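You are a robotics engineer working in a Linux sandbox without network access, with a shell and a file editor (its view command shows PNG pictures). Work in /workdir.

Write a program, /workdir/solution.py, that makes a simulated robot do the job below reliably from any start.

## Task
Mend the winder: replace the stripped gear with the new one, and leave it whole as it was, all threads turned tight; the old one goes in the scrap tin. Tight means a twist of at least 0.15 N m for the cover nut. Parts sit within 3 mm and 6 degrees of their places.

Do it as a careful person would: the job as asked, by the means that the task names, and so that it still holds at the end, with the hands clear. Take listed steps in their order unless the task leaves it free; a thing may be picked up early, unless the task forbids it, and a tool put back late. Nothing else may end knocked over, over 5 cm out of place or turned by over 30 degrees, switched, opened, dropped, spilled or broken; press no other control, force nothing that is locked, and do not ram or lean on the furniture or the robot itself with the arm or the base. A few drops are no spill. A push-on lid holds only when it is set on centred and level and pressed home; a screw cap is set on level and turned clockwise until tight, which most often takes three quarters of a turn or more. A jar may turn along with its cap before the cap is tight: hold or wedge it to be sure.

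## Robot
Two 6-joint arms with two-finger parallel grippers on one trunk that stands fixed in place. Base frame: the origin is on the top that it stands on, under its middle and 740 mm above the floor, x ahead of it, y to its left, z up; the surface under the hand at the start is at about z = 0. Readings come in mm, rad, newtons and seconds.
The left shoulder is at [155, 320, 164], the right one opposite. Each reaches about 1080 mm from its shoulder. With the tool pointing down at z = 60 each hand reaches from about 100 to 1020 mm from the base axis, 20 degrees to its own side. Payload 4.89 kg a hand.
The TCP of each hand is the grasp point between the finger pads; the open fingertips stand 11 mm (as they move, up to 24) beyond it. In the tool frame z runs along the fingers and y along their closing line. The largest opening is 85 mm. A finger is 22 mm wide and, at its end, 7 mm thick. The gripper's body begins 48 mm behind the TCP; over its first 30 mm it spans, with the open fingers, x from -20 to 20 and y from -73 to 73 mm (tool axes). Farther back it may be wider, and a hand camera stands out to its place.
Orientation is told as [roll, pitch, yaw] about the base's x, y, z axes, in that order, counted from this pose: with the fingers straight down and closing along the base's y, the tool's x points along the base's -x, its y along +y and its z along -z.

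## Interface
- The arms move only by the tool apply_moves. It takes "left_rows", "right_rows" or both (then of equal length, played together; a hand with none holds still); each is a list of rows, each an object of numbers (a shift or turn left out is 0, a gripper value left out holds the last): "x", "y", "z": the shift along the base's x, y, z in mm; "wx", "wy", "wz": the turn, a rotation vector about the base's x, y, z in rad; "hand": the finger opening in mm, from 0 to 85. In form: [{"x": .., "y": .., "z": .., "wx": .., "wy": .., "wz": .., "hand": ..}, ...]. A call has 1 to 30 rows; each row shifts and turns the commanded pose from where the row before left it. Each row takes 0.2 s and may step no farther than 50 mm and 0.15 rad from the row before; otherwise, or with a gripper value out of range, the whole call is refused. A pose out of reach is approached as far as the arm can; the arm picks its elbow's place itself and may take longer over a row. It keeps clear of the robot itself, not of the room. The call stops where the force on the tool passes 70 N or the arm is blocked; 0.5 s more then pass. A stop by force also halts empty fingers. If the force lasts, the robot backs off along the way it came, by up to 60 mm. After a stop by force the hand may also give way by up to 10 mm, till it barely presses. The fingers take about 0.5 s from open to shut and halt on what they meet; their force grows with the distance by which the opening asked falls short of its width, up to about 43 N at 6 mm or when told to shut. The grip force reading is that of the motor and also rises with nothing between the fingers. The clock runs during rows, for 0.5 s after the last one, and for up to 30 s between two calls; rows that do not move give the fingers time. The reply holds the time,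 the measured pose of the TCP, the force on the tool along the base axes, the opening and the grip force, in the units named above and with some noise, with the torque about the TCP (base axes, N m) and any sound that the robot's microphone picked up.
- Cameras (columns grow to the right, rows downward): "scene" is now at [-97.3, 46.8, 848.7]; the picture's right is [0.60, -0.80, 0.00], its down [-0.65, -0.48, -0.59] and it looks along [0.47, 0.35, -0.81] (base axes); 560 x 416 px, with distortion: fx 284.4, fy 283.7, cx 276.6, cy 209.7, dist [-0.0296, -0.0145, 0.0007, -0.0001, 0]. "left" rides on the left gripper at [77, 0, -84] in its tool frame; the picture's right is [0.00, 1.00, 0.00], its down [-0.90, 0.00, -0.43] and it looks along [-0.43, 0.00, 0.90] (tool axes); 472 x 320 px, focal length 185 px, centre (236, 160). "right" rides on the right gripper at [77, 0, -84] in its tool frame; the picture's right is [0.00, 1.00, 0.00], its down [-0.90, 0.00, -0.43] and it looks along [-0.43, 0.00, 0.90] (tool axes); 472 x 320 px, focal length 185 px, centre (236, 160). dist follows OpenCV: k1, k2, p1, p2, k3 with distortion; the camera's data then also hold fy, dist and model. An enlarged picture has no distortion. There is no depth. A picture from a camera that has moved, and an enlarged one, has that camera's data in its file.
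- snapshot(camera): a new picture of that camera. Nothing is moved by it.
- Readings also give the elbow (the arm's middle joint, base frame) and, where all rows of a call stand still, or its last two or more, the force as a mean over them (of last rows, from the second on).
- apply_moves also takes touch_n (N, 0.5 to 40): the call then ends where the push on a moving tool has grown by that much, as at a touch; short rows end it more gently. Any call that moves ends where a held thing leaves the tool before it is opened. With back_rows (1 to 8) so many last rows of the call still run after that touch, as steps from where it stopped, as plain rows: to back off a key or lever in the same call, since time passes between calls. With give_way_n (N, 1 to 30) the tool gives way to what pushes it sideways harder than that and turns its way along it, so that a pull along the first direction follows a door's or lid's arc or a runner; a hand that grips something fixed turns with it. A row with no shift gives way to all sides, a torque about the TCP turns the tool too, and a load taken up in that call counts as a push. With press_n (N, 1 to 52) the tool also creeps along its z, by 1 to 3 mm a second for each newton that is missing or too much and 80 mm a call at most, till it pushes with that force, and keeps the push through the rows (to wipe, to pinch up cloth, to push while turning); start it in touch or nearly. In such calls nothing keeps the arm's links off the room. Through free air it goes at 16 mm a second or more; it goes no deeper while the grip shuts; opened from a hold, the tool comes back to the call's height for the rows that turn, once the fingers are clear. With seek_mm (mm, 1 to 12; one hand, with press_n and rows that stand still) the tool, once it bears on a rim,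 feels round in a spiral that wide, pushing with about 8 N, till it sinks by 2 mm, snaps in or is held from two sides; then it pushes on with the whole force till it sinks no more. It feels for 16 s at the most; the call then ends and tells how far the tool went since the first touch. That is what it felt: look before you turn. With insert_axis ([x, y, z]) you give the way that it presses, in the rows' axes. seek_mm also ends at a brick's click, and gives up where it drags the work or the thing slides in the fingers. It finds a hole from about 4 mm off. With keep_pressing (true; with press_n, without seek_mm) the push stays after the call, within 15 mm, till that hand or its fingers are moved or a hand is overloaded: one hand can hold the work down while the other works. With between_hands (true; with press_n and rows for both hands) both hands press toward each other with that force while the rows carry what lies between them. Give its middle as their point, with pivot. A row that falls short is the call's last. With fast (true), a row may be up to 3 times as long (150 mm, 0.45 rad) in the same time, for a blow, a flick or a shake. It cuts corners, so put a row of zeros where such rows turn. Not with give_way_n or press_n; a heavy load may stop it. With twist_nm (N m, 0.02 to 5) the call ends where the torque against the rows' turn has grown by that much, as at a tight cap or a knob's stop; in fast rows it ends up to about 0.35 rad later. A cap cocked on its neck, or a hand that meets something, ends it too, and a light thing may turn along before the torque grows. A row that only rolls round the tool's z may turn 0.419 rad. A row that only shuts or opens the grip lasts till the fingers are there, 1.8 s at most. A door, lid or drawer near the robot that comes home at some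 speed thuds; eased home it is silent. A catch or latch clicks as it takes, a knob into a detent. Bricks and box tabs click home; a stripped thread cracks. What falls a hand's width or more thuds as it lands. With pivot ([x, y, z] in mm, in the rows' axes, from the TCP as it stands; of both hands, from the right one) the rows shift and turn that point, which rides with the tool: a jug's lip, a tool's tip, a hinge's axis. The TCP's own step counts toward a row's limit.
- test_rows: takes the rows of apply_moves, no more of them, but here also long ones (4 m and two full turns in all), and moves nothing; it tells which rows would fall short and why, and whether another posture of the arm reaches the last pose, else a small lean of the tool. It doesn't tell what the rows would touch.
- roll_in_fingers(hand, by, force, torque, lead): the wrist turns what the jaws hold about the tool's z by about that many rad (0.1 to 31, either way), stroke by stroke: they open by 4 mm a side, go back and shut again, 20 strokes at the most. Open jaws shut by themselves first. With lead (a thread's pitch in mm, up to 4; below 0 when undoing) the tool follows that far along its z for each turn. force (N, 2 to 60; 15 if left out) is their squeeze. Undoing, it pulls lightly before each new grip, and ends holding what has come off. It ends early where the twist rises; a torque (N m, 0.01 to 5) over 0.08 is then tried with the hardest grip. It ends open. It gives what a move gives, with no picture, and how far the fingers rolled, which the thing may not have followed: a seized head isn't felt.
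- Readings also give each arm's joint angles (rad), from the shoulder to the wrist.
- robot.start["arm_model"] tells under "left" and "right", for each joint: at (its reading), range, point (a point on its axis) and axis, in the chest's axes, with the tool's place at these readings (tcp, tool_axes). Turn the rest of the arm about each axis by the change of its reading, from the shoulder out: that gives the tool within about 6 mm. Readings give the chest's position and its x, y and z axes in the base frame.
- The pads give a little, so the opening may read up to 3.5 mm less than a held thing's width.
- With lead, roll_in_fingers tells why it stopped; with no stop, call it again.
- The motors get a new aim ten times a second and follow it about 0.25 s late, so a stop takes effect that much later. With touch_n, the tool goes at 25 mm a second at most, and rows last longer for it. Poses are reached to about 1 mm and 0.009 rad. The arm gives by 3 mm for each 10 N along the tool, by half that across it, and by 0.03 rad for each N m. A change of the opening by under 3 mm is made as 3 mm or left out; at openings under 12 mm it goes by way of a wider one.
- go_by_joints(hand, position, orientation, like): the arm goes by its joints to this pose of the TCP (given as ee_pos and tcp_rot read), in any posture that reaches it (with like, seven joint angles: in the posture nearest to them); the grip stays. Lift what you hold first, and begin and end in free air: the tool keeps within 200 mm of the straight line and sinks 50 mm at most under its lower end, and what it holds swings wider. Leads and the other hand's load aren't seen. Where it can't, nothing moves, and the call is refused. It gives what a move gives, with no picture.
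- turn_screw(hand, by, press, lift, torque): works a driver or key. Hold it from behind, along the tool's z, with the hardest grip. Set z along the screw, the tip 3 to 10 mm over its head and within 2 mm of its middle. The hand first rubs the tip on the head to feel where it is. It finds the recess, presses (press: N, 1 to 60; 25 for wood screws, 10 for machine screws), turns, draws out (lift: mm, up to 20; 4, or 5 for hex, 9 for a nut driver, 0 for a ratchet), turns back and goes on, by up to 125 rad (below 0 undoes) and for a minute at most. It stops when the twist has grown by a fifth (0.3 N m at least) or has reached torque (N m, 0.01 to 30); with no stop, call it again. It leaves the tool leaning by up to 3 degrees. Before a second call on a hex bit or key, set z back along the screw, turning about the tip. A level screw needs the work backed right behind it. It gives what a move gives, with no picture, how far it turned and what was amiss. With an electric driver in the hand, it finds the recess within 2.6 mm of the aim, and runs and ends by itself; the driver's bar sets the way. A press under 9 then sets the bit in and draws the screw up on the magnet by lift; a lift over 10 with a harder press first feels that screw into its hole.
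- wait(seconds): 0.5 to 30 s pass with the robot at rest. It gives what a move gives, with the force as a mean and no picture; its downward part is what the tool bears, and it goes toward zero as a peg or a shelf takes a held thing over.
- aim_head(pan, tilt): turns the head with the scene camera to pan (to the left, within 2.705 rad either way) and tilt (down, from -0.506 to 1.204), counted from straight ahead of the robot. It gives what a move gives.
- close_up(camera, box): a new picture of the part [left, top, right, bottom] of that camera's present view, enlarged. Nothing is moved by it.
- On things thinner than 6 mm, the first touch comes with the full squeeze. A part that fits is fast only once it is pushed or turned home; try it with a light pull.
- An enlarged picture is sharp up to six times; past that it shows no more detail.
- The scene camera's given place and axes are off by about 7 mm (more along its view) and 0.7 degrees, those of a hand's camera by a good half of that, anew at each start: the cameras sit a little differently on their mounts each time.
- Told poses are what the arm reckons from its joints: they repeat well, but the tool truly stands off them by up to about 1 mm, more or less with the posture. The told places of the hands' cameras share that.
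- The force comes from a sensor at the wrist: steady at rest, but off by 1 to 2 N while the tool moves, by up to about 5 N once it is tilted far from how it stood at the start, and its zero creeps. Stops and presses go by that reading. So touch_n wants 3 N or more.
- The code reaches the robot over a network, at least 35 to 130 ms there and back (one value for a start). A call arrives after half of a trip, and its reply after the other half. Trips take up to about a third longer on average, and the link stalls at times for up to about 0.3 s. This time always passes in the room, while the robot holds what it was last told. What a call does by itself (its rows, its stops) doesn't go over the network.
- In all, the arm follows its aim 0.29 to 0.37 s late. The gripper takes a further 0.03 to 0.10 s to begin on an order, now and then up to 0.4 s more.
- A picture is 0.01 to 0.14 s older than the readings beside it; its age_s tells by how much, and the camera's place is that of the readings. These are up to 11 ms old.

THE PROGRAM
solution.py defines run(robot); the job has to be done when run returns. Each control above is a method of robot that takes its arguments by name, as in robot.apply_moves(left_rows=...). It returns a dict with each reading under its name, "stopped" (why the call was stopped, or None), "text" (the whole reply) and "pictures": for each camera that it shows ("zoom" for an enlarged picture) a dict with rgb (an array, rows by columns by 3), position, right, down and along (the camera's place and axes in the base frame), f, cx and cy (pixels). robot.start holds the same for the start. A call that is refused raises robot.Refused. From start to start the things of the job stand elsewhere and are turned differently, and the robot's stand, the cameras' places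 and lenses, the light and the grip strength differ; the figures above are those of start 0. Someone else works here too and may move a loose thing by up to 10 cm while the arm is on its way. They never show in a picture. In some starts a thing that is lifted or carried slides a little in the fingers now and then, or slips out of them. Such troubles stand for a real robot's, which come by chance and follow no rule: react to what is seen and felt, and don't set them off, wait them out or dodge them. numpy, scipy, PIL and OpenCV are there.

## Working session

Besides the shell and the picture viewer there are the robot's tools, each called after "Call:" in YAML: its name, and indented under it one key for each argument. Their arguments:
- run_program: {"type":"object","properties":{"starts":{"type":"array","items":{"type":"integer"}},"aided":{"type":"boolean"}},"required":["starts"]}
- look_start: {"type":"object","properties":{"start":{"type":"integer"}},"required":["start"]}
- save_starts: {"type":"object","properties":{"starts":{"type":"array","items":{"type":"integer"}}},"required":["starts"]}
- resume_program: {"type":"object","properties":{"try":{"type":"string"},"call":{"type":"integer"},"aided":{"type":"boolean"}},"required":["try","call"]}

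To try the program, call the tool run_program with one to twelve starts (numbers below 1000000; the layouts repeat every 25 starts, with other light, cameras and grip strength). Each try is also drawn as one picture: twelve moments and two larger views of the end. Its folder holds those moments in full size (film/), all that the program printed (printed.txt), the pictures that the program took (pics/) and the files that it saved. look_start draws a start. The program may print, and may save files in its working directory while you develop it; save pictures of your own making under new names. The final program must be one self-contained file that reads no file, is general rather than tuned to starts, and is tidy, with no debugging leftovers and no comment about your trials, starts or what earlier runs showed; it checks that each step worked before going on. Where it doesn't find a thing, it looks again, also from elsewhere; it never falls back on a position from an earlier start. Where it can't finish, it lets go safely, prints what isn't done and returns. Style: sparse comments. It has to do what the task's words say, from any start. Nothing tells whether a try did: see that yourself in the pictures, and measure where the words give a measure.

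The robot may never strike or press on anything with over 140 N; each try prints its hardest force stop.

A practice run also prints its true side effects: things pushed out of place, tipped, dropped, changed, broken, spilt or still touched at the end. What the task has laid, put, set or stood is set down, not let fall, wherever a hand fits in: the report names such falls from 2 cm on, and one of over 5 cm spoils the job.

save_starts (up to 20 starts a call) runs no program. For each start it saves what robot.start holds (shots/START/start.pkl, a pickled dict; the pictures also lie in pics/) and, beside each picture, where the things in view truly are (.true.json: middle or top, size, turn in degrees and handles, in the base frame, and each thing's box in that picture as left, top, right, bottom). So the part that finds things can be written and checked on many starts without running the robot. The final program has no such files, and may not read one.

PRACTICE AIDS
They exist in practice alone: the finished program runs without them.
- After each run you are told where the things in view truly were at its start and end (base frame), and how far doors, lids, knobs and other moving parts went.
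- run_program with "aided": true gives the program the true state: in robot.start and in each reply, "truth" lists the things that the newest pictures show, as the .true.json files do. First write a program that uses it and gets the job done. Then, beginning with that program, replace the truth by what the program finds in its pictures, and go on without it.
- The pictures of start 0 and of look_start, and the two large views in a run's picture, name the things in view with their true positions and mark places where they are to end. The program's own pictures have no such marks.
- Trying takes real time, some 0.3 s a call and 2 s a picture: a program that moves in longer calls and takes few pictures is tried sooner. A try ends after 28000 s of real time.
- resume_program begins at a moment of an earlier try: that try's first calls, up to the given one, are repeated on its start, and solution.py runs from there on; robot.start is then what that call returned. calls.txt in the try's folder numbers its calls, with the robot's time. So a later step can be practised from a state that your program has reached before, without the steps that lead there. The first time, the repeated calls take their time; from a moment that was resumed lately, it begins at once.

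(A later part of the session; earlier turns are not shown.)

```bash
cd /workdir; cat dev/p4.py
```

```text
# Looking and getting about

SAFE_HEIGHT = 340.0
LOOKOUTS = ((300, 200, 0.0), (260, 60, QUARTER), (340, 0, 0.0), (400, 420, 0.0), (330, 300, -QUARTER))
COARSE, FINE, CLOSE = (8, 6, 4, 3, 2, 1.5), (5, 3, 2, 1.3, 1.2), (1.8, 1.5, 1.2, 1.2)


class Bench:
    def __init__(self, robot):
        self.robot = robot
        self.hand, self.helper = Arm(robot, "left"), Arm(robot, "right")
        self.mount, self.gain, self.table = np.zeros(6), 1.0, None
        self.camera = View(robot.start["pictures"]["left"], self.mount, self.hand.frame @ FLIP, self.hand.gap)
        self.eye = np.linalg.inv(self.hand.frame) @ self.camera.told
        self.winder, self.tin = Part("winder", WINDER, round_=False), Part("scrap tin", TIN, round_=False)
        self.old = Part("stripped gear", OLD_GEAR, flat(0, 0, 20), 18.8, (0, 0, 13), 20)
        self.new = Part("new gear", NEW_GEAR, flat(0, 0, 20), 18.8, (0, 0, 13), 20)
        self.cover = Part("cover", COVER, flat(0, 0, 43), 12.0, (0, -7, 9), 23, round_=False)
        self.nuts = [Part("nut", NUT, flat(x, 0, 48), 26.2, (0, 0, 4.5), 9, held_form=HELD_NUT) for x in (STUD_X, -STUD_X)]
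        self.core = Part("core", CORE, flat(0, 40, 52), 33.1, (0, 0, 28), 14)
        self.parts = [self.winder, self.tin, self.old, self.new, self.cover, *self.nuts, self.core]

    def known(self, *but):
        return [part for part in self.parts if part.local is not None and not part.lost and part not in but]

    def look(self, part=None):
        """A picture from the left hand, enlarged on the part if one is given."""
        zoom = 1.0
        if part is not None:
            q = put(np.linalg.inv(self.hand.frame @ self.eye) @ part.frame, part.points)
            uv = q[:, :2] / np.maximum(q[:, 2:], 20) * self.camera.f + self.camera.centre
            size = np.array(self.camera.rgb.shape[1::-1], float)
            zoom = min(5.0, *(size / (np.ptp(uv, axis=0) + 34)))
        if zoom < 1.2:
            picture = self.robot.snapshot(camera="left")["pictures"]["left"]
        else:
            half = size / zoom / 2
            middle = np.clip((uv.min(0) + uv.max(0)) / 2, half + 0.01, size - half - 0.01)
            picture = self.robot.close_up(camera="left", box=[*map(float, np.r_[middle - half, middle + half])])["pictures"]["zoom"]
        return View(picture, self.mount, camera_frame(picture) @ np.linalg.inv(self.eye) @ FLIP, self.hand.gap, self.gain)

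    def setting(self, part):
        """The part's shape with what rides on it, and the blocks of everything else."""
        riders = [other for other in self.known() if other.on is part]
        blocks = part.form.blocks + [put(other.local, block) for other in riders for block in other.form.blocks]
        return Shape(part.form.edges, blocks), [block for other in self.known(part, *riders) for block in other.blocks]

    def spread(self, part, depth=0.0):
        return [8, 8, depth, depth / 500, depth / 500, 0.3 if part in self.nuts or not part.round else 0]

    def seated(self, part):
        return part.on is self.winder and np.linalg.norm((part.local - part.seat)[:2, 3]) < 3

    def sight(self, part, views=None):
        """Looks whether the part is about where it is thought to be, and corrects its place."""
        if self.seated(part) and not self.sight(self.winder):
            return False
        form, others = self.setting(part)
        reaches = CLOSE if self.seated(part) and part not in self.nuts else FINE
        frame, share, seen = fit(form, part.frame, views or [self.look(part)], self.spread(part), reaches, others)
        if share < 0.55 or seen < 0.12:
            return False
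        part.place(frame, part.on)
        return True

    def find(self, part, views, centre, radius, form=None, depth=0.0):
        """Searches pictures for the part standing on the table."""
        own, others = self.setting(part)
        form, best, best_mark = form or own, None, 0.5
        for view in views:
            for start in search(form, view, 0.0, centre, radius, not part.round, others):
                frame, share, seen = fit(form, start, [view], self.spread(part, depth), COARSE, others)
                around = view.project(put(frame, ring(part.radius + 14, 0, DARK)[None, :, :3]))
                shown = sample(view.roof_with(others), around, 999) < -9
                mark = share - 0.5 * np.sum(shown & (sample(view.bare, around, 0) == 0)) / max(shown.sum(), 1)
                if mark > best_mark and seen > 0.35:
                    best, best_mark = frame, mark
        if best is None:
            return False
        part.place(flat(*best[:2, 3], 0, yaw_of(part.frame if part.round and part.local is not None else best)))
        part.lost = False
        return True

    def gauge(self, arm, opening, skip=None):
        """A function that tells how far the hand and its load are from everything else at a pose."""
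        things = [put(part.frame, part.points) for part in self.known(skip, arm.load)]
        tree = cKDTree(np.vstack([self.table.points, *things]))
        points = hand_points(round(opening))
        if arm.load and arm.load is not skip:
            points = np.vstack([points, put(arm.load.local, arm.load.points)])

        def clearance(frame):
            world = put(frame, points)
            return min(tree.query(world, distance_upper_bound=20)[0].min(), 20, 4 * world[:, 2].min())
        return clearance

    def route(self, arm, goal, opening, then=()):
        """Stops of a low, clear way to the goal from which the arm can go on to `then`; None if there is none."""
        clearance, start = self.gauge(arm, opening), arm.aim
        ends = [(end, clearance(end)) for end in (start, goal)]

        def clear(frames):
            for at in frames:
                need = min(room + np.linalg.norm((at - end)[:2, 3]) / 2 + 30 * np.abs(at - end)[:3, :3].max() for end, room in ends)
                if clearance(at) < min(need, 16) - 2:
                    return False
            return True

        if clear(arm.between(start, goal, 12)) and arm.can_reach([goal, *then]):
            return [goal]
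        middle = (start + goal)[:2, 3] / 2 - arm.foot
        wide = arm.foot + middle * max(1.0, 340 / np.linalg.norm(middle))
        for detour, least in ((False, 0), (True, 0), (True, 170)):
            for z in np.arange(max(start[2, 3], goal[2, 3], least), SAFE_HEIGHT + 80, 12):
                up, over = raised(start, z - start[2, 3]), raised(goal, z - goal[2, 3])
                across = [up] + [pose((*wide, z), end[:3, :3]) for end in (start, goal) if detour] + [over]
                if clear(frame for a, b in zip(across, across[1:]) for frame in arm.between(a, b, 15)):
                    if min(map(clearance, arm.between(over, goal, 10))) > min(4, ends[1][1] - 1) and arm.can_reach([*across, goal, *then]):
                        return [*across, goal]
                    break
        return None

    def approach(self, goals, rise=0.0, opening=None, skip=None, arm=None):
        """Goes to `rise` above the best of the (cost, pose) goals that is clear and in reach; returns that pose."""
        arm = arm or self.hand
        gap = arm.gap if opening is None else opening
        clearance, ranked = self.gauge(arm, gap, skip or arm.load), []
        for cost, goal in goals:
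            room, out = clearance(goal), goal[:2, 3] - arm.foot
            cramped = max(0.0, (250 - np.linalg.norm(out)) / 200 - goal[:2, 2] @ out / np.linalg.norm(out))
            if room > 2 and abs(arm.wrist_at(goal)) < arm.wrist_limit:
                cost += 4 * tilt_of(goal) + 0.15 * abs(arm.wrist_at(goal) - arm.wrist) + max(0, 15 - room) / 3 + 8 * cramped
                ranked.append((cost, goal))
        for _, goal in sorted(ranked, key=lambda option: option[0])[:40]:
            stops = self.route(arm, raised(goal, rise), gap, [goal])
            if stops:
                arm.move(stops, opening)
                return goal
        raise Snag("no clear way was found")

    def look_down_on(self, point, height, yaw):
        """Brings the camera over a point, at this yaw or the nearest that can be had."""
        ahead = 77 - 0.14 * (height + 84 - point[2])
        self.approach([(abs(by) + more / 60, flat(*point[:2], height + more, yaw + by) @ flat(ahead, 0))
                       for by in np.arange(-3, 4) * 0.5 for more in (0, 60, 130)], opening=None if self.hand.load else 85)

    def look_out(self, x, y, yaw):
        self.hand.move([raised(self.hand.aim, max(0, SAFE_HEIGHT - self.hand.aim[2, 3])), flat(x, y, SAFE_HEIGHT, yaw)],
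                       None if self.hand.load else 85)
        return self.look()

    def rest_helper(self):
        aim = self.helper.aim
        self.helper.move([raised(aim, max(0, SAFE_HEIGHT - aim[2, 3])), flat(380, -340, SAFE_HEIGHT)])

    def survey(self):
        """Finds the winder, learns how the camera sits from three views of it, then finds the gear and the tin."""
        fitted = [self.cover, *self.nuts, self.core]
        whole = joined(WINDER, fitted)
        for lookout in LOOKOUTS:
            raw = self.look_out(*lookout).rgb / self.gain
            self.gain = TABLE_COLOUR / np.maximum(np.median(raw[10:170, 90:380].reshape(-1, 3), axis=0), 10)
            views = [self.look()]
            if self.find(self.winder, views, lookout, 300, whole, 6.0):
                break
        else:
            raise Snag("the winder was not found")
        for part in [self.old, *fitted]:
            part.on, part.local = self.winder, part.seat
        self.map_table(views)
        for yaw in (QUARTER, 0, -QUARTER):
            self.look_down_on(self.cover.frame[:3, 3], 190, yaw)
            views += [self.look(), self.look(self.cover)]
        frame, share, _ = fit(whole, self.winder.frame, views, [20, 20, 0, 0, 0, 0.2], (12, *COARSE, 1.2, 1.2), mount=self.mount)
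        if share < 0.7:
            self.mount[:] = 0
            raise Snag("the views of the winder did not agree")
        self.winder.place(frame)
        wide = views[:1] + views[1::2]
        for part in (self.new, self.tin):
            if not self.find(part, wide, frame[:2, 3], 420):
                self.locate(part)
        self.map_table(wide)

    def map_table(self, views):
        self.table = Table(views, [block for part in self.known() for block in part.blocks], self.winder.frame[:2, 3], self.hand.foot)

    def locate(self, part):
        """Finds a part that is not where it was: first from above its last place, then from the lookouts."""
        if part.local is not None:
            last = part.frame[:3, 3] * (1, 1, 0)
            for height, yaw, radius in ((170, yaw_of(self.hand.aim), 130), (240, QUARTER, 220), (240, -QUARTER, 220)):
                self.look_down_on(last, height + (part is self.winder) * 50, yaw)
                if part.on is self.winder and not part.lost:
                    if self.sight(part) or (self.find(self.winder, [self.look()], last, 200) and self.sight(part)):
                        return
                if self.find(part, [self.look()], last, radius):
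                    return
        for lookout in LOOKOUTS:
            if self.find(part, [self.look_out(*lookout)], lookout, 380):
                return
        raise Snag(f"the {part.name} was not found")
```

```bash
cd /workdir; cat dev/p5.py
```

```text
# The job

LEAD = PITCH / (2 * math.pi)
THREAD = 6.7
LIGHT_GRIP, FREE_GRIP = 23.0, 34.0
TIGHT = 0.3


class Mender(Bench):
    def grasps(self, part, yaw):
        """(cost, hand pose in the part's frame) for the ways to grip it."""
        turns = np.arange(-5, 7) * math.pi / 6 if part.round else (0.0, math.pi)
        pitches = (0.0,) if part.on is self.winder else (0.0, 0.15, -0.15, 0.3, -0.3, 0.45, -0.45)
        for by in turns:
            for pitch in pitches:
                tips = flat(*part.pinch + UP * 7 * abs(math.sin(pitch)), yaw + by) @ pose(axes=turn((0, pitch, 0)))
                yield (3.0 if part is self.core else 0.3) * abs(by), tips @ flat(-4 * np.sign(pitch), 0, fingertip(part.width))

    def line_up(self, part, yaw, only=False):
        """Brings the open fingers over the part and watches that it is really there; returns the grip's pose."""
        rise = part.height - part.pinch[2] + 12
        for _ in range(5):
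            frame = part.frame
            goals = [(cost, frame @ grasp) for cost, grasp in self.grasps(part, yaw) if not (only and cost)]
            goal = self.approach(goals, rise, part.width + 20, part)
            for _ in range(2):
                if not self.sight(part):
                    self.locate(part)
                    break
                shift = apart(part.frame, frame)
                goal = pose(goal[:3, 3] + (part.frame - frame)[:3, 3], goal[:3, :3]) if part.round else part.frame @ np.linalg.inv(frame) @ goal
                frame = part.frame
                if shift > 8:
                    break
                self.hand.settle(raised(goal, rise))
                self.hand.play([STILL])
            else:
                if shift < 1:
                    return goal
        raise Snag(f"the {part.name} did not stay put")

    def close_on(self, part, goal):
        hand = self.hand
        hand.settle(raised(goal, hand.aim[2, 3] - goal[2, 3]))
        if hand.feel(goal[2, 3] - hand.aim[2, 3], 5):
            raise Snag(f"the fingers met something over the {part.name}")
        hand.settle(goal)
        hand.grip(0)
        if abs(hand.gap - part.width) > 2.5:
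            raise Snag(f"the fingers did not get the {part.name}")

    def hold(self, part):
        """Notes that the part now rides in the fingers, which have centred it between them."""
        part.place(part.frame, self.hand)
        part.local[1, 3] -= put(part.local, part.pinch)[1]
        self.hand.load = part

    def check_hold(self, part):
        """Measures how the part lies in the fingers, for it may have slid."""
        view = self.look(part)
        hand = view.tool @ FLIP
        centre = pose(put(part.local, part.pinch))
        offset = np.linalg.inv(centre) @ part.local
        form = moved(part.held_form, offset)
        spin = 0.3 if part in self.nuts else 0 if part.round else 0.04
        for sink, shifts, bound, least in ((0.1, (0,), 1.0, 0.55), (2.0, (0, 2.5, -2.5, 5, -5), 12.0, 0.45)):
            starts = [hand @ centre @ flat(x, 0, 0, by) for x in shifts for by in ((0, 0.21, -0.21) if part in self.nuts else (0,))]
            tries = [fit(form, start, [view], [3, 0.4, sink, 0.003, 0.02, spin], (2.5, 2, 1.5, 1, 1)) for start in starts]
            frame, share, _ = max(tries, key=lambda t: t[1] - 0.01 * apart(t[0], hand @ centre))
            if share > least and apart(frame, hand @ centre) < bound:
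                part.local = np.linalg.inv(hand) @ frame @ offset
                return True
        return False

    def take(self, part):
        """Gets the part into the fingers, off its seat if it is there, and lifts it."""
        if part.lost:
            self.locate(part)
        seated = self.seated(part)
        yaw = -QUARTER if part is self.core else QUARTER
        if part.round and part is not self.core:
            yaw = (yaw + yaw_of(self.winder.frame) if seated else yaw_of(self.hand.aim)) - yaw_of(part.frame)
        goal = self.line_up(part, yaw, seated and part is self.core)
        if seated and part in self.nuts:
            self.unscrew(part, goal)
        else:
            self.close_on(part, goal)
            if seated and part is self.core:
                self.pull_core()
            else:
                self.hold(part)
        lift = part.seat[2, 3] + part.entry + 10 - part.frame[2, 3] if seated else 20
        if self.hand.feel(max(lift, 1), 8):
            self.let_go()
            raise Snag(f"the {part.name} is stuck")

    def pull_core(self):
        """Pulls the core off while the right hand holds the winder down by the cover's tab."""
        hand, helper = self.hand, self.helper
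        grip = np.linalg.inv(hand.frame) @ self.core.frame
        press = self.cover.frame @ pose((0, -4, 27), turn((0.72, 0, 0))) @ flat(0, 0, fingertip(0))
        back = raised(press, 12) @ flat(0, 0, 90)
        self.approach([(0, back)], opening=0, arm=helper)
        try:
            helper.move([raised(press, 12)], step=30)
            if not helper.feel(-18, 5):
                raise Snag("the right hand did not find the cover's tab")
            helper.play([{"z": -5.0}, STILL], free=False)
            start = hand.frame[2, 3]
            for _ in range(6):
                up, down = [{"z": 2.0}] * 2, [{"z": -1.2}] * 2
                reply = self.robot.apply_moves(left_rows=up, right_rows=down)
                hand.follow(reply, up, False), helper.follow(reply, down, False)
                if "pop" in reply["text"] or (hand.frame[2, 3] > start + 6 and abs(hand.read("force")[2]) < 4):
                    break
                if reply["stopped"]:
                    raise Snag("the core does not come off")
            else:
                raise Snag("the core does not come off")
            self.core.on, self.core.local, hand.load = hand, grip, self.core
        finally:
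            if hand.load is None:
                hand.relax()
                hand.grip(self.core.width + 14)
            helper.play([{"z": max(0.0, raised(press, 12)[2, 3] - helper.aim[2, 3])}], free=False)
            helper.move([back], step=30)
            self.approach([(0, flat(380, -340, SAFE_HEIGHT))], arm=helper)

    def sweep(self, goal):
        """The wrist readings between which the hand can roll at this pose."""
        hand, now = self.hand, self.hand.wrist_at(goal)
        inward = (hand.foot - goal[:2, 3]) / np.linalg.norm(hand.foot - goal[:2, 3])
        goal, ends = pose(goal[:3, 3] + (*inward * 4, 0), goal[:3, :3]), []
        for way in (-1, 1):
            whole = hand.wrist_limit - 0.03 - way * now
            for span in np.arange(whole, 0, -0.25):
                n = math.ceil(span / 0.25)
                if hand.can_reach([goal @ flat(0, 0, 0, way * span * k / n) for k in range(n + 1)]):
                    ends.append(now + way * (span if span == whole else span - 0.1))
                    break
            else:
                ends.append(now)
        if ends[1] - ends[0] < 0.8:
            raise Snag("the wrist has no room to turn the nut")
        return ends

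    def roll(self, to, opening=None, lead=0.0, step=0.41, **options):
        """Rolls the wrist to a reading, following the thread by `lead`; returns the angle and whether it was stopped."""
        before = self.hand.wrist
        n = max(1, math.ceil(abs(to - before) / step))
        rows = [{"wz": float(to - before) / n, "z": float(to - before) / n * lead}] * n
        stopped = self.hand.play([{"hand": opening}] * (opening is not None) + rows, free=not lead, **options)
        return self.hand.wrist - before, stopped

    def unscrew(self, nut, goal):
        hand = self.hand
        low, high = self.sweep(goal)
        self.roll(low)
        self.close_on(nut, pose(goal[:3, 3], turn(UP * yaw_of(hand.aim))))
        stiff = True
        while nut.local[2, 3] < nut.seat[2, 3] + THREAD + 3:
            angle, stopped = self.roll(high, 0 if stiff else LIGHT_GRIP, LEAD)
            if stopped or abs(hand.gap - nut.width) > 3:
                raise Snag("the nut did not turn")
            nut.local = raised(nut.local, angle * LEAD)
            stiff = abs(hand.read("moment")[2]) > 0.12
            if nut.local[2, 3] > nut.seat[2, 3] + THREAD - 2.5:
                grip = np.linalg.inv(hand.frame) @ nut.frame
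                if not hand.feel(5, 5, free=False):
                    nut.on, nut.local, hand.load = hand, flat(*grip[:3, 3], math.pi / 10), nut
                    hand.grip(0)
                    return
            self.roll(low, FREE_GRIP)
        raise Snag("the nut does not come off")

    def let_go(self, on=None):
        hand, part = self.hand, self.hand.load
        part.place(part.frame, on)
        hand.load = None
        hand.grip(part.width + 14)
        hand.lift(part.height - part.pinch[2] + 14)

    def set_down(self, part, goal, floor):
        """Lowers the part from over the goal till it bears, and lets go if that is on the floor."""
        touched = self.hand.feel(goal[2, 3] - self.hand.aim[2, 3] - 8)
        if not touched or abs(put(part.frame, part.points)[:, 2].min() - floor) > 6:
            raise Snag(f"the {part.name} did not come to stand")
        self.let_go()
        part.place(flat(*part.frame[:2, 3], floor, yaw_of(part.frame)))

    def parking(self, part):
        """Free places on the table for the part, near the hand and well within its reach."""
        steps = np.arange(-400, 401, 20.0)
        spots = np.stack(np.meshgrid(steps, steps), -1).reshape(-1, 2) + self.winder.frame[:2, 3]
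        things = np.vstack([put(other.frame, other.points) for other in self.known(part)] + [self.table.points])
        tall = things[things[:, 2] > 60]
        gap, tall_gap = (cKDTree(points[:, :2]).query(spots)[0] - part.radius for points in (things, tall))
        reach = np.linalg.norm(spots - self.hand.foot, axis=1)
        usable = (self.table.room_at(spots) > part.radius + 10) & (gap > 25) & (reach > 290) & (reach < 640) & (spots[:, 0] > 130)
        cost = np.linalg.norm(spots - self.hand.aim[:2, 3], axis=1) / 100 + np.maximum(0, 50 - gap) / 15 + np.maximum(0, 80 - tall_gap) / 30
        if part is self.core:
            cost += np.maximum(0, 90 - gap) / 30
        order = [i for i in np.argsort(cost) if usable[i]]
        return [(cost[i], spots[i]) for i in order[:12] + order[12:100:8]]

    def park(self, part):
        self.check_hold(part)
        loose = np.linalg.inv(part.local)
        goals = [(cost + 0.3 * abs(by), flat(*spot, 0, yaw_of(part.frame) + by) @ loose)
                 for cost, spot in self.parking(part) for by in np.arange(-3, 4) * math.pi / 4]
        self.set_down(part, self.approach(goals, 14), 0.0)
        if not self.sight(part):
            self.locate(part)

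    def clear_away(self, part):
        if part.lost:
            self.locate(part)
        if part.on is not None:
            if self.hand.load is not part:
                self.take(part)
            self.park(part)

    def in_tin(self, part):
        x, y, _ = put(np.linalg.inv(self.tin.frame), part.frame[:3, 3])
        return abs(x) < 40 and abs(y) < 30

    def scrap(self):
        gear, hand = self.old, self.hand
        if hand.load is not gear:
            self.take(gear)
        self.check_hold(gear)
        for _ in range(4):
            tin, goals = self.tin.frame, []
            out = (tin[:2, 3] - hand.foot) / np.linalg.norm(tin[:2, 3] - hand.foot)
            for lean in (0.0, 0.15, 0.3, 0.45):
                for by in np.arange(-3, 5) * math.pi / 4:
                    axes = turn((-out[1] * lean, out[0] * lean, 0)) @ turn(UP * (yaw_of(gear.frame) + by))
                    at = pose((*tin[:2, 3] + out * 8 * (lean > 0), 4 - (gear.points @ axes[2]).min()), axes)
                    goals.append((0.0, at @ np.linalg.inv(gear.local)))
            goal = self.approach(goals, 36)
            if all(self.sight(self.tin) and hand.play([STILL] * 2) is False for _ in range(2)):
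                if apart(tin, self.tin.frame) < 6:
                    break
            else:
                self.locate(self.tin)
        else:
            raise Snag("the tin did not stay put")
        self.set_down(gear, goal, 4.0)
        gear.place(gear.frame, self.tin)
        if not self.sight(gear):
            self.locate(gear)
        if not self.in_tin(gear):
            raise Snag("the stripped gear is not in the tin")

    def offer(self, part, goal, bearing, slack):
        """Lowers the held part onto its pin till it bears at `bearing` over its seat; each miss rules a spot out."""
        hand, height = self.hand, part.entry + 4
        steps = np.arange(-4, 4.1, 0.25)
        across = np.stack(np.meshgrid(steps, steps, 0.0), -1)[:, :, 0]
        spots, chance = put(goal, across), (1 + (across[..., 0] / 1.6) ** 2 + (across[..., 1] / 1.1) ** 2) ** -3
        for tries in range(14):
            spot = spots.reshape(-1, 3)[np.argmax(cv2.GaussianBlur(chance, (0, 0), 2))]
            hand.move([pose(spot + UP * height, goal[:3, :3])])
            touched = hand.feel(bearing - height - 6, free=False)
            height = hand.frame[2, 3] - goal[2, 3]
            if not touched:
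                break
            if height < bearing + slack + 0.25 * tries:
                return
            chance *= 1 - 0.9 * np.exp(-np.sum((spots - hand.frame[:3, 3])[..., :2] ** 2, -1) / 0.6)
            hand.play([{"z": 2.0}], free=False)
            height += 3
        raise Snag(f"the {part.name} did not go onto its place")

    def bring(self, part):
        """Holds the part over its seat and measures both; returns the hand's pose that would seat it."""
        hand, winder = self.hand, self.winder
        if hand.load is not part:
            self.take(part)
        if tilt_of(part.local) > 0.1:
            self.park(part)
            self.take(part)
        for _ in range(4):
            turns = np.arange(-5, 7) * math.pi / 6 if part.round else [0.0]
            seats = [part.seat @ flat(0, 0, 0, by if part is self.core or not part.round else by + QUARTER + yaw_of(part.local)) for by in turns]
            goals = [winder.frame @ seat @ np.linalg.inv(part.local) for seat in seats]
            costs = np.abs(turns) * (6.0 if part is self.core else 0.5)
            goal = self.approach(zip(costs, goals), part.entry + 10)
            seat, before = next(seat for seat, other in zip(seats, goals) if other is goal), winder.frame
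            if not self.sight(winder):
                self.locate(winder)
            elif apart(before, winder.frame) < 5:
                self.check_hold(part)
                return winder.frame @ seat @ np.linalg.inv(part.local)
        raise Snag("the winder did not stay put")

    def lay_in(self, part):
        self.offer(part, self.bring(part), 0.0, 3.0)
        self.let_go(self.winder)
        self.confirm(part)

    def confirm(self, part):
        part.local = part.seat @ flat(0, 0, 0, yaw_of(part.local) * part.round)
        if not self.sight(part) or apart(part.local, part.seat) > 2.5:
            part.lost = True
            raise Snag(f"the {part.name} is not on its seat")

    def screw_on(self, nut):
        hand = self.hand
        goal = self.bring(nut)
        low, high = self.sweep(raised(goal, 0))
        axis = flat(*put(goal, nut.local[:3, 3]))

        def turned(frame, by):
            return axis @ flat(0, 0, by * LEAD, by) @ np.linalg.inv(axis) @ frame

        angle, _ = self.roll(high)
        self.offer(nut, raised(turned(goal, angle), -angle * LEAD), THREAD, 1.2)
        hand.play([{"z": -1.5}], free=False)
        span = min(high - low, 3.5)
        hand.play(rows_along([turned(hand.aim, -span * t) for t in np.linspace(0, 1, 26)]), free=False)
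        if not hand.feel(4, 5, free=False):
            raise Snag("the nut did not catch its thread")
        nut.place(nut.frame, self.winder)
        hand.load, total = None, span
        while total < THREAD / LEAD + 12:
            hand.grip(FREE_GRIP)
            hand.settle(pose((*axis[:2, 3], hand.aim[2, 3]), turn(UP * yaw_of(hand.aim))))
            self.roll(high)
            angle, stopped = self.roll(low, LIGHT_GRIP, LEAD, twist_nm=0.2)
            total -= angle
            if stopped or hand.read("moment")[2] > 0.15:
                break
        self.tighten(low, high)
        hand.grip(FREE_GRIP + 6)
        hand.lift(30)
        if total < THREAD / LEAD - 8:
            nut.local = raised(nut.seat, THREAD - total * LEAD)
            raise Snag("the nut jammed before it was down")
        self.confirm(nut)

    def tighten(self, low, high):
        hand = self.hand
        for _ in range(4):
            self.roll(min(high, max(hand.wrist, low + 2.0)), FREE_GRIP)
            zero = hand.read("moment")[2]
            hand.grip(0)
            while hand.wrist > low + 0.1:
                twist = hand.read("moment")[2] - zero
                if twist >= TIGHT:
                    return
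                by = -0.06 if twist > 0.12 else -0.14
                hand.play([{"wz": by, "z": by * LEAD}, STILL, STILL], free=False)
        raise Snag("the nut does not get tight")

    def press_home(self, force):
        """Pushes down by steps, giving way sideways, till something snaps in."""
        hand = self.hand
        for _ in range(9):
            fx, fy, fz = hand.read("force")
            if fz > force or "snap" in hand.reply["text"]:
                break
            hand.play([{"x": 0.1 * fx, "y": 0.1 * fy, "z": -2.5}, STILL], free=False)
        snapped = "snap" in hand.reply["text"]
        hand.relax()
        return snapped

    def push_core_on(self):
        hand, core = self.hand, self.core
        self.offer(core, self.bring(core), 1.0, 5.0)
        snapped = self.press_home(34)
        self.let_go(self.winder)
        self.confirm(core)
        if not snapped:
            hand.move([pose(core.frame[:3, 3] + UP * (core.height + 34), turn(UP * yaw_of(hand.aim)))], 16)
            snapped = hand.feel(-16) and self.press_home(55)
            hand.lift(20)
        if not snapped:
            raise Snag("the core did not snap in")

    def inspect(self):
        self.look_down_on(self.cover.frame[:3, 3], 190, QUARTER)
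        for part in (self.cover, *self.nuts, self.core):
            self.confirm(part)

    def regroup(self, snag):
        """Gets the hand free after a step went wrong."""
        hand = self.hand
        if isinstance(snag, Slip):
            part, hand.load = hand.load, None
            part.place(part.frame)
            part.lost = True
        elif hand.load is None:
            hand.grip(min(85.0, max(hand.gap + 10, 40.0)))
        hand.aim = hand.frame
        hand.feel(min(40.0, max(1.0, SAFE_HEIGHT - hand.aim[2, 3])), 10)

    def attempt(self, step, *args):
        for left in range(5, -1, -1):
            try:
                return step(*args)
            except Snag as snag:
                print(f"Setback: {snag}.")
                if not left:
                    raise
                self.regroup(snag)

    def steps(self):
        far, near = self.nuts
        return [("look over the bench", self.survey), ("take the core off", self.clear_away, self.core),
                ("take the first nut off", self.clear_away, far), ("take the second nut off", self.clear_away, near),
                ("take the cover off", self.clear_away, self.cover), ("put the old gear in the tin", self.scrap),
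                ("fit the new gear", self.lay_in, self.new), ("put the cover on", self.lay_in, self.cover),
                ("tighten the first nut", self.screw_on, near), ("tighten the second nut", self.screw_on, far),
                ("push the core on", self.push_core_on), ("check the winder", self.inspect)]


def run(robot):
    mender = Mender(robot)
    steps = mender.steps()
    try:
        mender.rest_helper()
        while steps:
            mender.attempt(*steps[0][1:])
            steps.pop(0)
        mender.hand.lift(100)
        print("The winder is mended.")
    except Snag as snag:
        print(f"Stopped, because {snag}. Not done: " + "; ".join(step[0] for step in steps) + ".")
```

```bash
cd /workdir; cat dev/tail.py dev/tail_drop.py dev/lv.py dev/build.py; cat dev/t18.py
```

```text
import pickle, time, traceback
np.set_printoptions(precision=2,suppress=True,linewidth=220)
LOG=open('log.txt','w'); ST=dict(truth=None,clock=0,n=0,calls=0,tests=0,t0=time.time())
def log(*a): print('%6.1f c%d'%(ST['clock'],ST['calls']),*a,file=LOG,flush=True)
class Proxy:
    def __init__(s,r): s._r=r
    def __getattr__(s,k):
        f=getattr(s._r,k)
        if k in('start','Refused'): return f
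        def g(**kw):
            r=f(**kw); ST['calls']+=1; ST['clock']=r.get('clock',ST['clock'])
            if r.get('truth') is not None and k in('snapshot','close_up'): ST['truth']=r['truth']
            if k in('snapshot','close_up'): ST['pic']=r['pictures']['zoom' if k=='close_up' else kw['camera']]
            if k=='test_rows':
                ST['tests']+=1
                if 'every row is in reach' not in r['text']: log('      test',r['text'][:130].replace('\n',' '))
            if k=='apply_moves':
                sd='left' if 'left_rows' in kw else 'right'; rows=kw[sd+'_rows']
                ex=[l[:150] for l in r['text'].split('\n') if not l.startswith(('left_','right_','clock','chest','head pan','left joints','right joints','stopped in'))]
                log('      mv',sd[0],len(rows),{a:b for a,b in kw.items() if 'rows' not in a} or '','p',r[sd+'_ee_pos'],r[sd+'_tcp_rot'],'F',r[sd+'_force'],'Mz',r[sd+'_moment'][2],'g',r[sd+'_finger_gap'],(r['stopped'] or '')[10:75],ex or '')
            return r
        return g
NAMES={'winder':('ball winder',(0,-14.5,55.5)),'scrap tin':('scrap tin',(0,0,12)),'stripped gear':('stripped gear',(0,0,11)),'new gear':('gear',(0,0,11)),'cover':('gear cover',(0,17.4,11.5)),'nut':('cover nut',(0,0,10)),'core':('winding core',(0,0,39))}
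def err(part):
    if part.local is None: return ''
    n,o=NAMES[part.name]; c=put(part.frame,o); out='at %s y%.0f t%.0f'%(part.frame[:3,3].round(1),np.degrees(yaw_of(part.frame)),np.degrees(tilt_of(part.frame)))
    ts=[t for t in ST['truth'] or [] if t['name']==n and 'centre' in t]
    if ts:
        t=min(ts,key=lambda t:np.linalg.norm(t['centre']-c)); out+=' ERR %s true y%.0f t%.0f'%((c-t['centre']).round(1),t['yaw']+90,t['tilt'])
    return out
_fit=fit; FITS=[]
def fit(*a,**k):
    r=_fit(*a,**k); FITS.append((round(float(r[1]),2),round(float(r[2]),2))); return r
def wrap(cls,name,depth):
    f=getattr(cls,name)
    def g(self,*a,**k):
        part=next((x for x in a if isinstance(x,Part)),None); del FITS[:]
        if depth<2: log('  '*depth+'>',name,part.name if part else '')
        before=part.local.copy() if name=='check_hold' else None
        r=f(self,*a,**k)
        log('  '*depth+'<',name,part.name if part else '',r if isinstance(r,(bool,np.bool_,list)) else '',err(part) if part else '',sorted(FITS)[::-1][:3] if depth==2 else '',
            '' if before is None else 'd %s %s'%((part.local-before)[:3,3],np.degrees(Rotation.from_matrix(part.local[:3,:3]@before[:3,:3].T).as_rotvec()).round(1)))
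        return r
    setattr(cls,name,g)
for n in('take','park','line_up','close_on','bring','offer','locate','pull_core','unscrew','tighten','sweep','regroup'): wrap(Mender,n,1)
for n in('sight','find','check_hold'): wrap(Mender,n,2)
_look=Mender.look
def look(self,part=None):
    v=_look(self,part); ST['n']+=1
    pickle.dump(dict(pic=ST['pic'],tool=v.tool,gap=v.gap,gain=self.gain,mount=self.mount.copy(),truth=ST['truth'],part=part and self.parts.index(part),held=self.hand.load and self.parts.index(self.hand.load),
        frames=[None if p.local is None or p.lost else p.frame for p in self.parts]),open('v%03d_%s.pkl'%(ST['n'],part.name.split()[0] if part else 'all'),'wb'))
    log('    view',ST['n']); return v
Mender.look=look
def state(m):
    return dict(mount=m.mount,gain=m.gain,table=m.table and m.table.__dict__,eye=m.eye,load=m.hand.load and m.parts.index(m.hand.load),parts=[(None if p.on is None else 'hand' if p.on is m.hand else m.parts.index(p.on),p.local,p.lost) for p in m.parts])
def restore(m,s):
    m.mount[:]=s['mount']; m.gain=s['gain']; m.eye=s['eye']; m.table=Table.__new__(Table); m.table.__dict__=s['table']; m.hand.load=s['load'] and m.parts[s['load']]
    for p,(on,l,lost) in zip(m.parts,s['parts']): p.on=None if on is None else m.hand if on=='hand' else m.parts[on]; p.local=l; p.lost=lost
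_att=Mender.attempt; _steps=Mender.steps
def attempt(self,step,*a):
    k=ST['step']=ST.get('step',OPT.get('first',0)-1)+1
    pickle.dump(state(self),open('state%d.pkl'%k,'wb'))
    log('STEP',k,step.__name__,'real %.0f'%(time.time()-ST['t0'])); r=_att(self,step,*a)
    if step.__name__=='survey':
        log('mount',np.degrees(self.mount[:3]),self.mount[3:],'gain',self.gain,FITS[-1:]); [log('   ',p.name,err(p)) for p in(self.winder,self.new,self.tin)]
    return r
Mender.attempt=attempt
def steps(self):
    if 'STATE' in globals(): restore(self,pickle.loads(STATE))
    return _steps(self)[OPT.get('first',0):OPT.get('last',99)]
Mender.steps=steps
_rg=Mender.regroup
def regroup(self,snag): log('SNAG',snag); return _rg(self,snag)
Mender.regroup=regroup
_run=run
def run(robot):
    ST['truth']=robot.start.get('truth')
    if 'left' not in robot.start.get('pictures',{}): robot.start['pictures']=robot.snapshot(camera='left')['pictures']
    try: _run(Proxy(robot))
    except Exception: traceback.print_exc(limit=-4); print(traceback.format_exc()[-900:])
    print('t',ST['clock'],'real %.0f'%(time.time()-ST['t0']),'tests',ST['tests'],'views',ST['n'])
import pickle, time, traceback
np.set_printoptions(precision=2,suppress=True,linewidth=220)
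LOG=open('log.txt','w'); ST=dict(truth=None,clock=0,n=0,calls=0,tests=0,t0=time.time())
def log(*a): print('%6.1f c%d'%(ST['clock'],ST['calls']),*a,file=LOG,flush=True)
class Proxy:
    def __init__(s,r): s._r=r
    def __getattr__(s,k):
        f=getattr(s._r,k)
        if k in('start','Refused'): return f
        def g(**kw):
            r=f(**kw); ST['calls']+=1; ST['clock']=r.get('clock',ST['clock'])
            if r.get('truth') is not None and k in('snapshot','close_up'): ST['truth']=r['truth']
            if k in('snapshot','close_up'): ST['pic']=r['pictures']['zoom' if k=='close_up' else kw['camera']]
            if k=='test_rows':
                ST['tests']+=1
                if 'every row is in reach' not in r['text']: log('      test',r['text'][:130].replace('\n',' '))
            if k=='apply_moves':
                sd='left' if 'left_rows' in kw else 'right'; rows=kw[sd+'_rows']
                ex=[l[:150] for l in r['text'].split('\n') if not l.startswith(('left_','right_','clock','chest','head pan','left joints','right joints','stopped in'))]
                log('      mv',sd[0],len(rows),{a:b for a,b in kw.items() if 'rows' not in a} or '','p',r[sd+'_ee_pos'],r[sd+'_tcp_rot'],'F',r[sd+'_force'],'Mz',r[sd+'_moment'][2],'g',r[sd+'_finger_gap'],(r['stopped'] or '')[10:75],ex or '')
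            return r
        return g
NAMES={'winder':('ball winder',(0,-14.5,55.5)),'scrap tin':('scrap tin',(0,0,12)),'stripped gear':('stripped gear',(0,0,11)),'new gear':('gear',(0,0,11)),'cover':('gear cover',(0,17.4,11.5)),'nut':('cover nut',(0,0,10)),'core':('winding core',(0,0,39))}
def err(part):
    if part.local is None: return ''
    n,o=NAMES[part.name]; c=put(part.frame,o); out='at %s y%.0f t%.0f'%(part.frame[:3,3].round(1),np.degrees(yaw_of(part.frame)),np.degrees(tilt_of(part.frame)))
    ts=[t for t in ST['truth'] or [] if t['name']==n and 'centre' in t]
    if ts:
        t=min(ts,key=lambda t:np.linalg.norm(t['centre']-c)); out+=' ERR %s true y%.0f t%.0f'%((c-t['centre']).round(1),t['yaw']+90,t['tilt'])
    return out
_fit=fit; FITS=[]
def fit(*a,**k):
    r=_fit(*a,**k); FITS.append((round(float(r[1]),2),round(float(r[2]),2))); return r
def wrap(cls,name,depth):
    f=getattr(cls,name)
    def g(self,*a,**k):
        part=next((x for x in a if isinstance(x,Part)),None); del FITS[:]
        if depth<2: log('  '*depth+'>',name,part.name if part else '')
        before=part.local.copy() if name=='check_hold' else None
        r=f(self,*a,**k)
        log('  '*depth+'<',name,part.name if part else '',r if isinstance(r,(bool,np.bool_,list)) else '',err(part) if part else '',sorted(FITS)[::-1][:3] if depth==2 else '',
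            '' if before is None else 'd %s %s'%((part.local-before)[:3,3],np.degrees(Rotation.from_matrix(part.local[:3,:3]@before[:3,:3].T).as_rotvec()).round(1)))
        return r
    setattr(cls,name,g)
for n in('take','park','line_up','close_on','bring','offer','locate','pull_core','unscrew','tighten','sweep','regroup'): wrap(Mender,n,1)
for n in('sight','find','check_hold'): wrap(Mender,n,2)
_look=Mender.look
def look(self,part=None):
    v=_look(self,part); ST['n']+=1
    pickle.dump(dict(pic=ST['pic'],tool=v.tool,gap=v.gap,gain=self.gain,mount=self.mount.copy(),truth=ST['truth'],part=part and self.parts.index(part),held=self.hand.load and self.parts.index(self.hand.load),
        frames=[None if p.local is None or p.lost else p.frame for p in self.parts]),open('v%03d_%s.pkl'%(ST['n'],part.name.split()[0] if part else 'all'),'wb'))
    log('    view',ST['n']); return v
Mender.look=look
def state(m):
    return dict(mount=m.mount,gain=m.gain,table=m.table and m.table.__dict__,eye=m.eye,load=m.hand.load and m.parts.index(m.hand.load),parts=[(None if p.on is None else 'hand' if p.on is m.hand else m.parts.index(p.on),p.local,p.lost) for p in m.parts])
def restore(m,s):
    m.mount[:]=s['mount']; m.gain=s['gain']; m.eye=s['eye']; m.table=Table.__new__(Table); m.table.__dict__=s['table']; m.hand.load=s['load'] and m.parts[s['load']]
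    for p,(on,l,lost) in zip(m.parts,s['parts']): p.on=None if on is None else m.hand if on=='hand' else m.parts[on]; p.local=l; p.lost=lost
_att=Mender.attempt; _steps=Mender.steps
def attempt(self,step,*a):
    k=ST['step']=ST.get('step',OPT.get('first',0)-1)+1
    pickle.dump(state(self),open('state%d.pkl'%k,'wb'))
    log('STEP',k,step.__name__,'real %.0f'%(time.time()-ST['t0'])); r=_att(self,step,*a)
    if step.__name__=='survey':
        log('mount',np.degrees(self.mount[:3]),self.mount[3:],'gain',self.gain,FITS[-1:]); [log('   ',p.name,err(p)) for p in(self.winder,self.new,self.tin)]
    return r
Mender.attempt=attempt
def steps(self):
    if 'STATE' in globals(): restore(self,pickle.loads(STATE))
    return _steps(self)[OPT.get('first',0):OPT.get('last',99)]
Mender.steps=steps
_rg=Mender.regroup
def regroup(self,snag): log('SNAG',snag); return _rg(self,snag)
Mender.regroup=regroup
_run=run
def run(robot):
    ST['truth']=robot.start.get('truth')
    if 'left' not in robot.start.get('pictures',{}): robot.start['pictures']=robot.snapshot(camera='left')['pictures']
    try: _run(Proxy(robot))
    except Exception: traceback.print_exc(limit=-4); print(traceback.format_exc()[-900:])
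    print('t',ST['clock'],'real %.0f'%(time.time()-ST['t0']),'tests',ST['tests'],'views',ST['n'])
RNG=np.random.default_rng()
def drop(self,part):
    hand=self.hand; loose=np.linalg.inv(part.local)
    goals=[(cost+0.3*abs(by),flat(*spot,0,yaw_of(part.frame)+by)@loose) for cost,spot in self.parking(part) for by in np.arange(-3,4)*math.pi/4]
    mv=hand.move; got=[]
    hand.move=lambda stops,opening=None,step=48.0: got.append(stops)
    try: self.approach(goals,14)
    finally: del hand.move
    fr=hand.path(got[0],4.0); d=np.array([np.linalg.norm((f-fr[0])[:2,3]) for f in fr])
    want=RNG.uniform(3,{'core':110,'nut':45,'cover':90}.get(part.name,90)); k=max(1,int(np.argmax(d>want)) or len(fr)-1)
    pre=fr[:k+1]; n=len(pre); pts=pre[::6]+[pre[-1]]
    rows=rows_along(pts); part.place(pre[-1]@part.local); hand.load=None
    rows[-1]['hand']=min(85,part.width+25); hand.play(rows+[STILL]*3); hand.lift(60)
    log('DROP',part.name,'%.0f'%want,part.frame[:3,3].round(0))
    last=part.frame[:3,3]*(1,1,0); part.lost=True
    yaw=yaw_of(hand.aim); self.look_down_on(last,190,yaw); self.look()
    n,o=NAMES[part.name]; ts=[t for t in ST['truth'] if t['name']==n and 'centre' in t]
    if part in self.nuts and len(ts)>1:
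        other=[x for x in self.nuts if x is not part][0]; oc=getattr(other,'tc',put(other.frame,(0,0,10)))
        ts=[max(ts,key=lambda t:np.linalg.norm(t['centre']-oc))]
    if not ts: print(part.name,'unseen'); return
    c=np.array(ts[0]['centre']); part.tc=c; rel=put(np.linalg.inv(self.winder.frame),c).round(0)
    print(part.name,'%.0f'%want,rel,'t',ts[0]['tilt'])
    pics=[]; yaw=yaw_of(hand.aim)
    for off in ((0,100),(-80,0),(0,-100),(70,0)):
        try: self.look_down_on(put(flat(c[0],c[1],0,yaw),(*off,0)),170,yaw)
        except Snag: continue
        w=_look(self); wp=ST['pic']; tr=ST['truth']
        part.place(flat(*c-(0,0,part.height/2))); pp=part.points; part.points=brick(*[(-part.radius*1.3-8,part.radius*1.3+8)]*2,(0,part.height))
        z=_look(self,part); part.points=pp
        pics.append(dict(wide=wp,zoom=ST['pic'],tool=w.tool,gap=w.gap))
    pickle.dump(dict(pics=pics,gain=self.gain,mount=self.mount.copy(),truth=tr,true=ts[0],last=last,part=self.parts.index(part),
        frames=[None if p.local is None or p.lost else p.frame for p in self.parts]),open('drop%d.pkl'%self.parts.index(part),'wb'))
    r=part.radius; self.table.points=np.vstack([self.table.points,c+skin([brick((-r/2,r/2),(-r/2,r/2),(-8,8))])])
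def dropped(self,part):
    self.take(part); drop(self,part)
def dropnew(self):
    g=self.new; self.take(g); w=self.winder.frame; a=RNG.uniform(-1,1,2)*(65,60)
    self.approach([(abs(by),flat(*put(w,(*a,0))[:2],z,yaw_of(g.frame)+by)@np.linalg.inv(g.local)) for by in (0,1,-1) for z in (60,80,100)])
    self.parking=lambda p:[(0,put(w,(150,0,0))[:2]),(0,put(w,(-150,0,0))[:2]),(0,put(w,(0,-220,0))[:2])]
    RNG2=globals()['RNG']; globals()['RNG']=type('R',(),{'uniform':staticmethod(lambda a,b:3)})
    drop(self,g)
def run(robot):
    ST['truth']=robot.start.get('truth'); m=Mender(Proxy(robot)); m.rest_helper(); m.survey()
    for f,a in [(dropped,(p,)) for p in (m.core,*m.nuts,m.cover)]+[(dropnew,())]:
        try: f(m,*a)
        except Snag as s:
            print('snag',s); m.regroup(s)
            if m.hand.load: m.hand.load.lost=True; m.hand.load=None; m.hand.grip(85); m.hand.lift(50)
        except Exception: print(traceback.format_exc()[-500:]); break
from dv import *; import sol as M; from sol import *; import time
class R: pass
def mender(s=0):
    r=R(); r.start=pickle.load(open(f'/workdir/shots/0/start.pkl','rb')); return Mender(r)
def views(run,ids=None,mount=None):
    out=[]
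    for f,d in load(run+'/v*'):
        n=int(f.split('/')[-1][1:4])
        if ids is None or n in ids:
            v=View(d['pic'],d['mount'] if mount is None else mount,d['tool'],d['gap'],d['gain']); v.d=d; v.n=n; v.p=d; v.tag=run[4:].replace('start','')+':'+f.split('/')[-1][1:-4]; out.append(v)
    return out
def bgr(v): return np.clip(v.rgb,0,255).astype(np.uint8)[:,:,::-1]
def drawv(v,items,reach=1.2,others=(),mask=False):
    r=v.rgb; v.rgb=np.clip(r,0,255); im=draw(M,v,items,reach,mask,others); v.rgb=r; return im
def state(run,k): return pickle.load(open(f'/workdir/runs/{run}/state{k}.pkl','rb'))
def drops(part=None,run='01[7]'):
    out=[]
    for f in sorted(glob.glob(f'/workdir/runs/{run}_*/drop*.pkl')):
        d=pickle.load(open(f,'rb'))
        if part is None or d['part'] in part:
            d['tag']=f.split('start')[1].replace('/drop',':')[:-4]
            d['wide']=[View(p['wide'],d['mount'],p['tool'],p['gap'],d['gain']) for p in d['pics']]
            d['zoom']=[View(p['zoom'],d['mount'],p['tool'],p['gap'],d['gain']) for p in d['pics']]
            out.append(d)
    return out
import sys
src=''.join(open(f'/workdir/dev/p{i}.py').read() for i in range(1,6))
open('/workdir/dev/sol.py','w').write(src)
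if len(sys.argv)>1:
    src+='\nOPT=dict(%s)\n'%(','.join(sys.argv[2:]))+open('/workdir/dev/'+sys.argv[1]).read()
open('/workdir/solution.py','w').write(src)
compile(src,'solution.py','exec'); print(len(src.splitlines()),'lines')
from t16 import *
m=mender(); OFF={3:(0,0,11),4:(0,17.4,11.5),5:(0,0,10),6:(0,0,10),7:(0,0,39)}
RS={3:(0,np.pi/2,2.43),4:(0,),5:(0,.87,np.pi/2,np.pi),7:(0,1.76)}; RS[6]=RS[5]
for i in RS: m.parts[i].colour=COL[i]; m.parts[i].rests=RS[i]
for d in drops(eval(sys.argv[1])):
    p=m.parts[d['part']]; c=np.array(d['true']['centre'],float)
    if c[2]<0: continue
    oth=[put(f,b) for i,f in enumerate(d['frames']) if f is not None and i!=d['part'] for b in m.parts[i].form.blocks]
    V=d['zoom'][:3]; S=Silhouettes(p,V,oth,c+(2,-2,5)); mark,f=S.best(); nut=p in m.nuts
    st=S.rested(flat(*put(f,p.middle))@pose(-p.middle)) if nut else f
    t=0 if nut else .2
    g,sh,seen=max((fit(p.form,st@flat(0,0,0,y),V,[5,5,5*S.propped,t,t,.3],(4,3,2,2,1.5,1.2) if p.round else COARSE+(1.5,1.2),oth) for y in ((0,.21,.42) if nut else (0,))),key=lambda o:o[1])
    print(d['tag'],'mark %.2f'%mark,'tilt %.0f/%d'%(np.degrees(tilt_of(f)),d['true']['tilt']),'edge %.2f %.2f'%(sh,seen),'err',(put(g,OFF[d['part']])-c).round(1),'t%.0f'%np.degrees(tilt_of(g)))
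```

```bash
cd /workdir/runs; ls | tr '\n' ' ' | cut -c1-1500; echo; ls 016_start46 | grep -v "^v[0-9]\|^state"; for s in 016_start*; do echo -n "$s: "; grep -h "SNAG" $s/log.txt | cut -c1-70 | tr '\n' '|' | cut -c1-260; echo; done
```

```text
002_start1 004_start5 005_start5 006_start5 007_start5 008_start5 009_start0 009_start2 009_start5 010_start0 010_start1 010_start2 010_start4 011_start5 012_start24 013_start25 013_start26 013_start27 013_start28 013_start30 013_start32 013_start33 013_start34 013_start35 013_start36 013_start37 013_start38 014_start0 014_start2 014_start21 014_start22 014_start24 014_start4 015_start0 015_start2 015_start21 015_start22 015_start24 015_start4 016_start25 016_start26 016_start27 016_start32 016_start33 016_start35 016_start38 016_start39 016_start44 016_start46 016_start47 016_start49 017_start50 017_start51 017_start53 017_start55 017_start56 017_start58 017_start61 017_start62 017_start65 017_start66 017_start68 017_start70 

calls.txt
film
film.png
log.txt
pics
printed.txt
solution.py
016_start25: 
016_start26: 
016_start27: 
016_start32:  339.2 c250 SNAG the new gear did not go onto its place|

016_start33:  262.1 c174 SNAG the new gear left the fingers| 543.0 c374 SNAG the core did not go onto its place| 592.3 c421 SNAG the core did not go onto its place| 641.8 c468 SNAG the core did not go onto its place|

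016_start35: 
016_start38:  306.4 c217 SNAG the new gear did not go onto its place| 354.8 c264 SNAG the new gear did not go onto its place| 403.2 c311 SNAG the new gear did not go onto its place|

016_start39: 
016_start44:  233.0 c139 SNAG the cover did not come to stand| 369.4 c268 SNAG the cover did not go onto its place|

016_start46:  257.0 c176 SNAG the new gear left the fingers| 285.7 c196 SNAG the new gear was not found| 318.5 c217 SNAG the new gear was not found| 351.4 c238 SNAG the new gear was not found| 384.2 c259 SNAG the new gear was not found|

016_start47:  215.9 c135 SNAG the cover left the fingers| 247.7 c155 SNAG the cover was not found| 283.6 c176 SNAG the cover was not found| 320.0 c197 SNAG the cover was not found| 356.5 c218 SNAG the cover was not found|

016_start49: 
```

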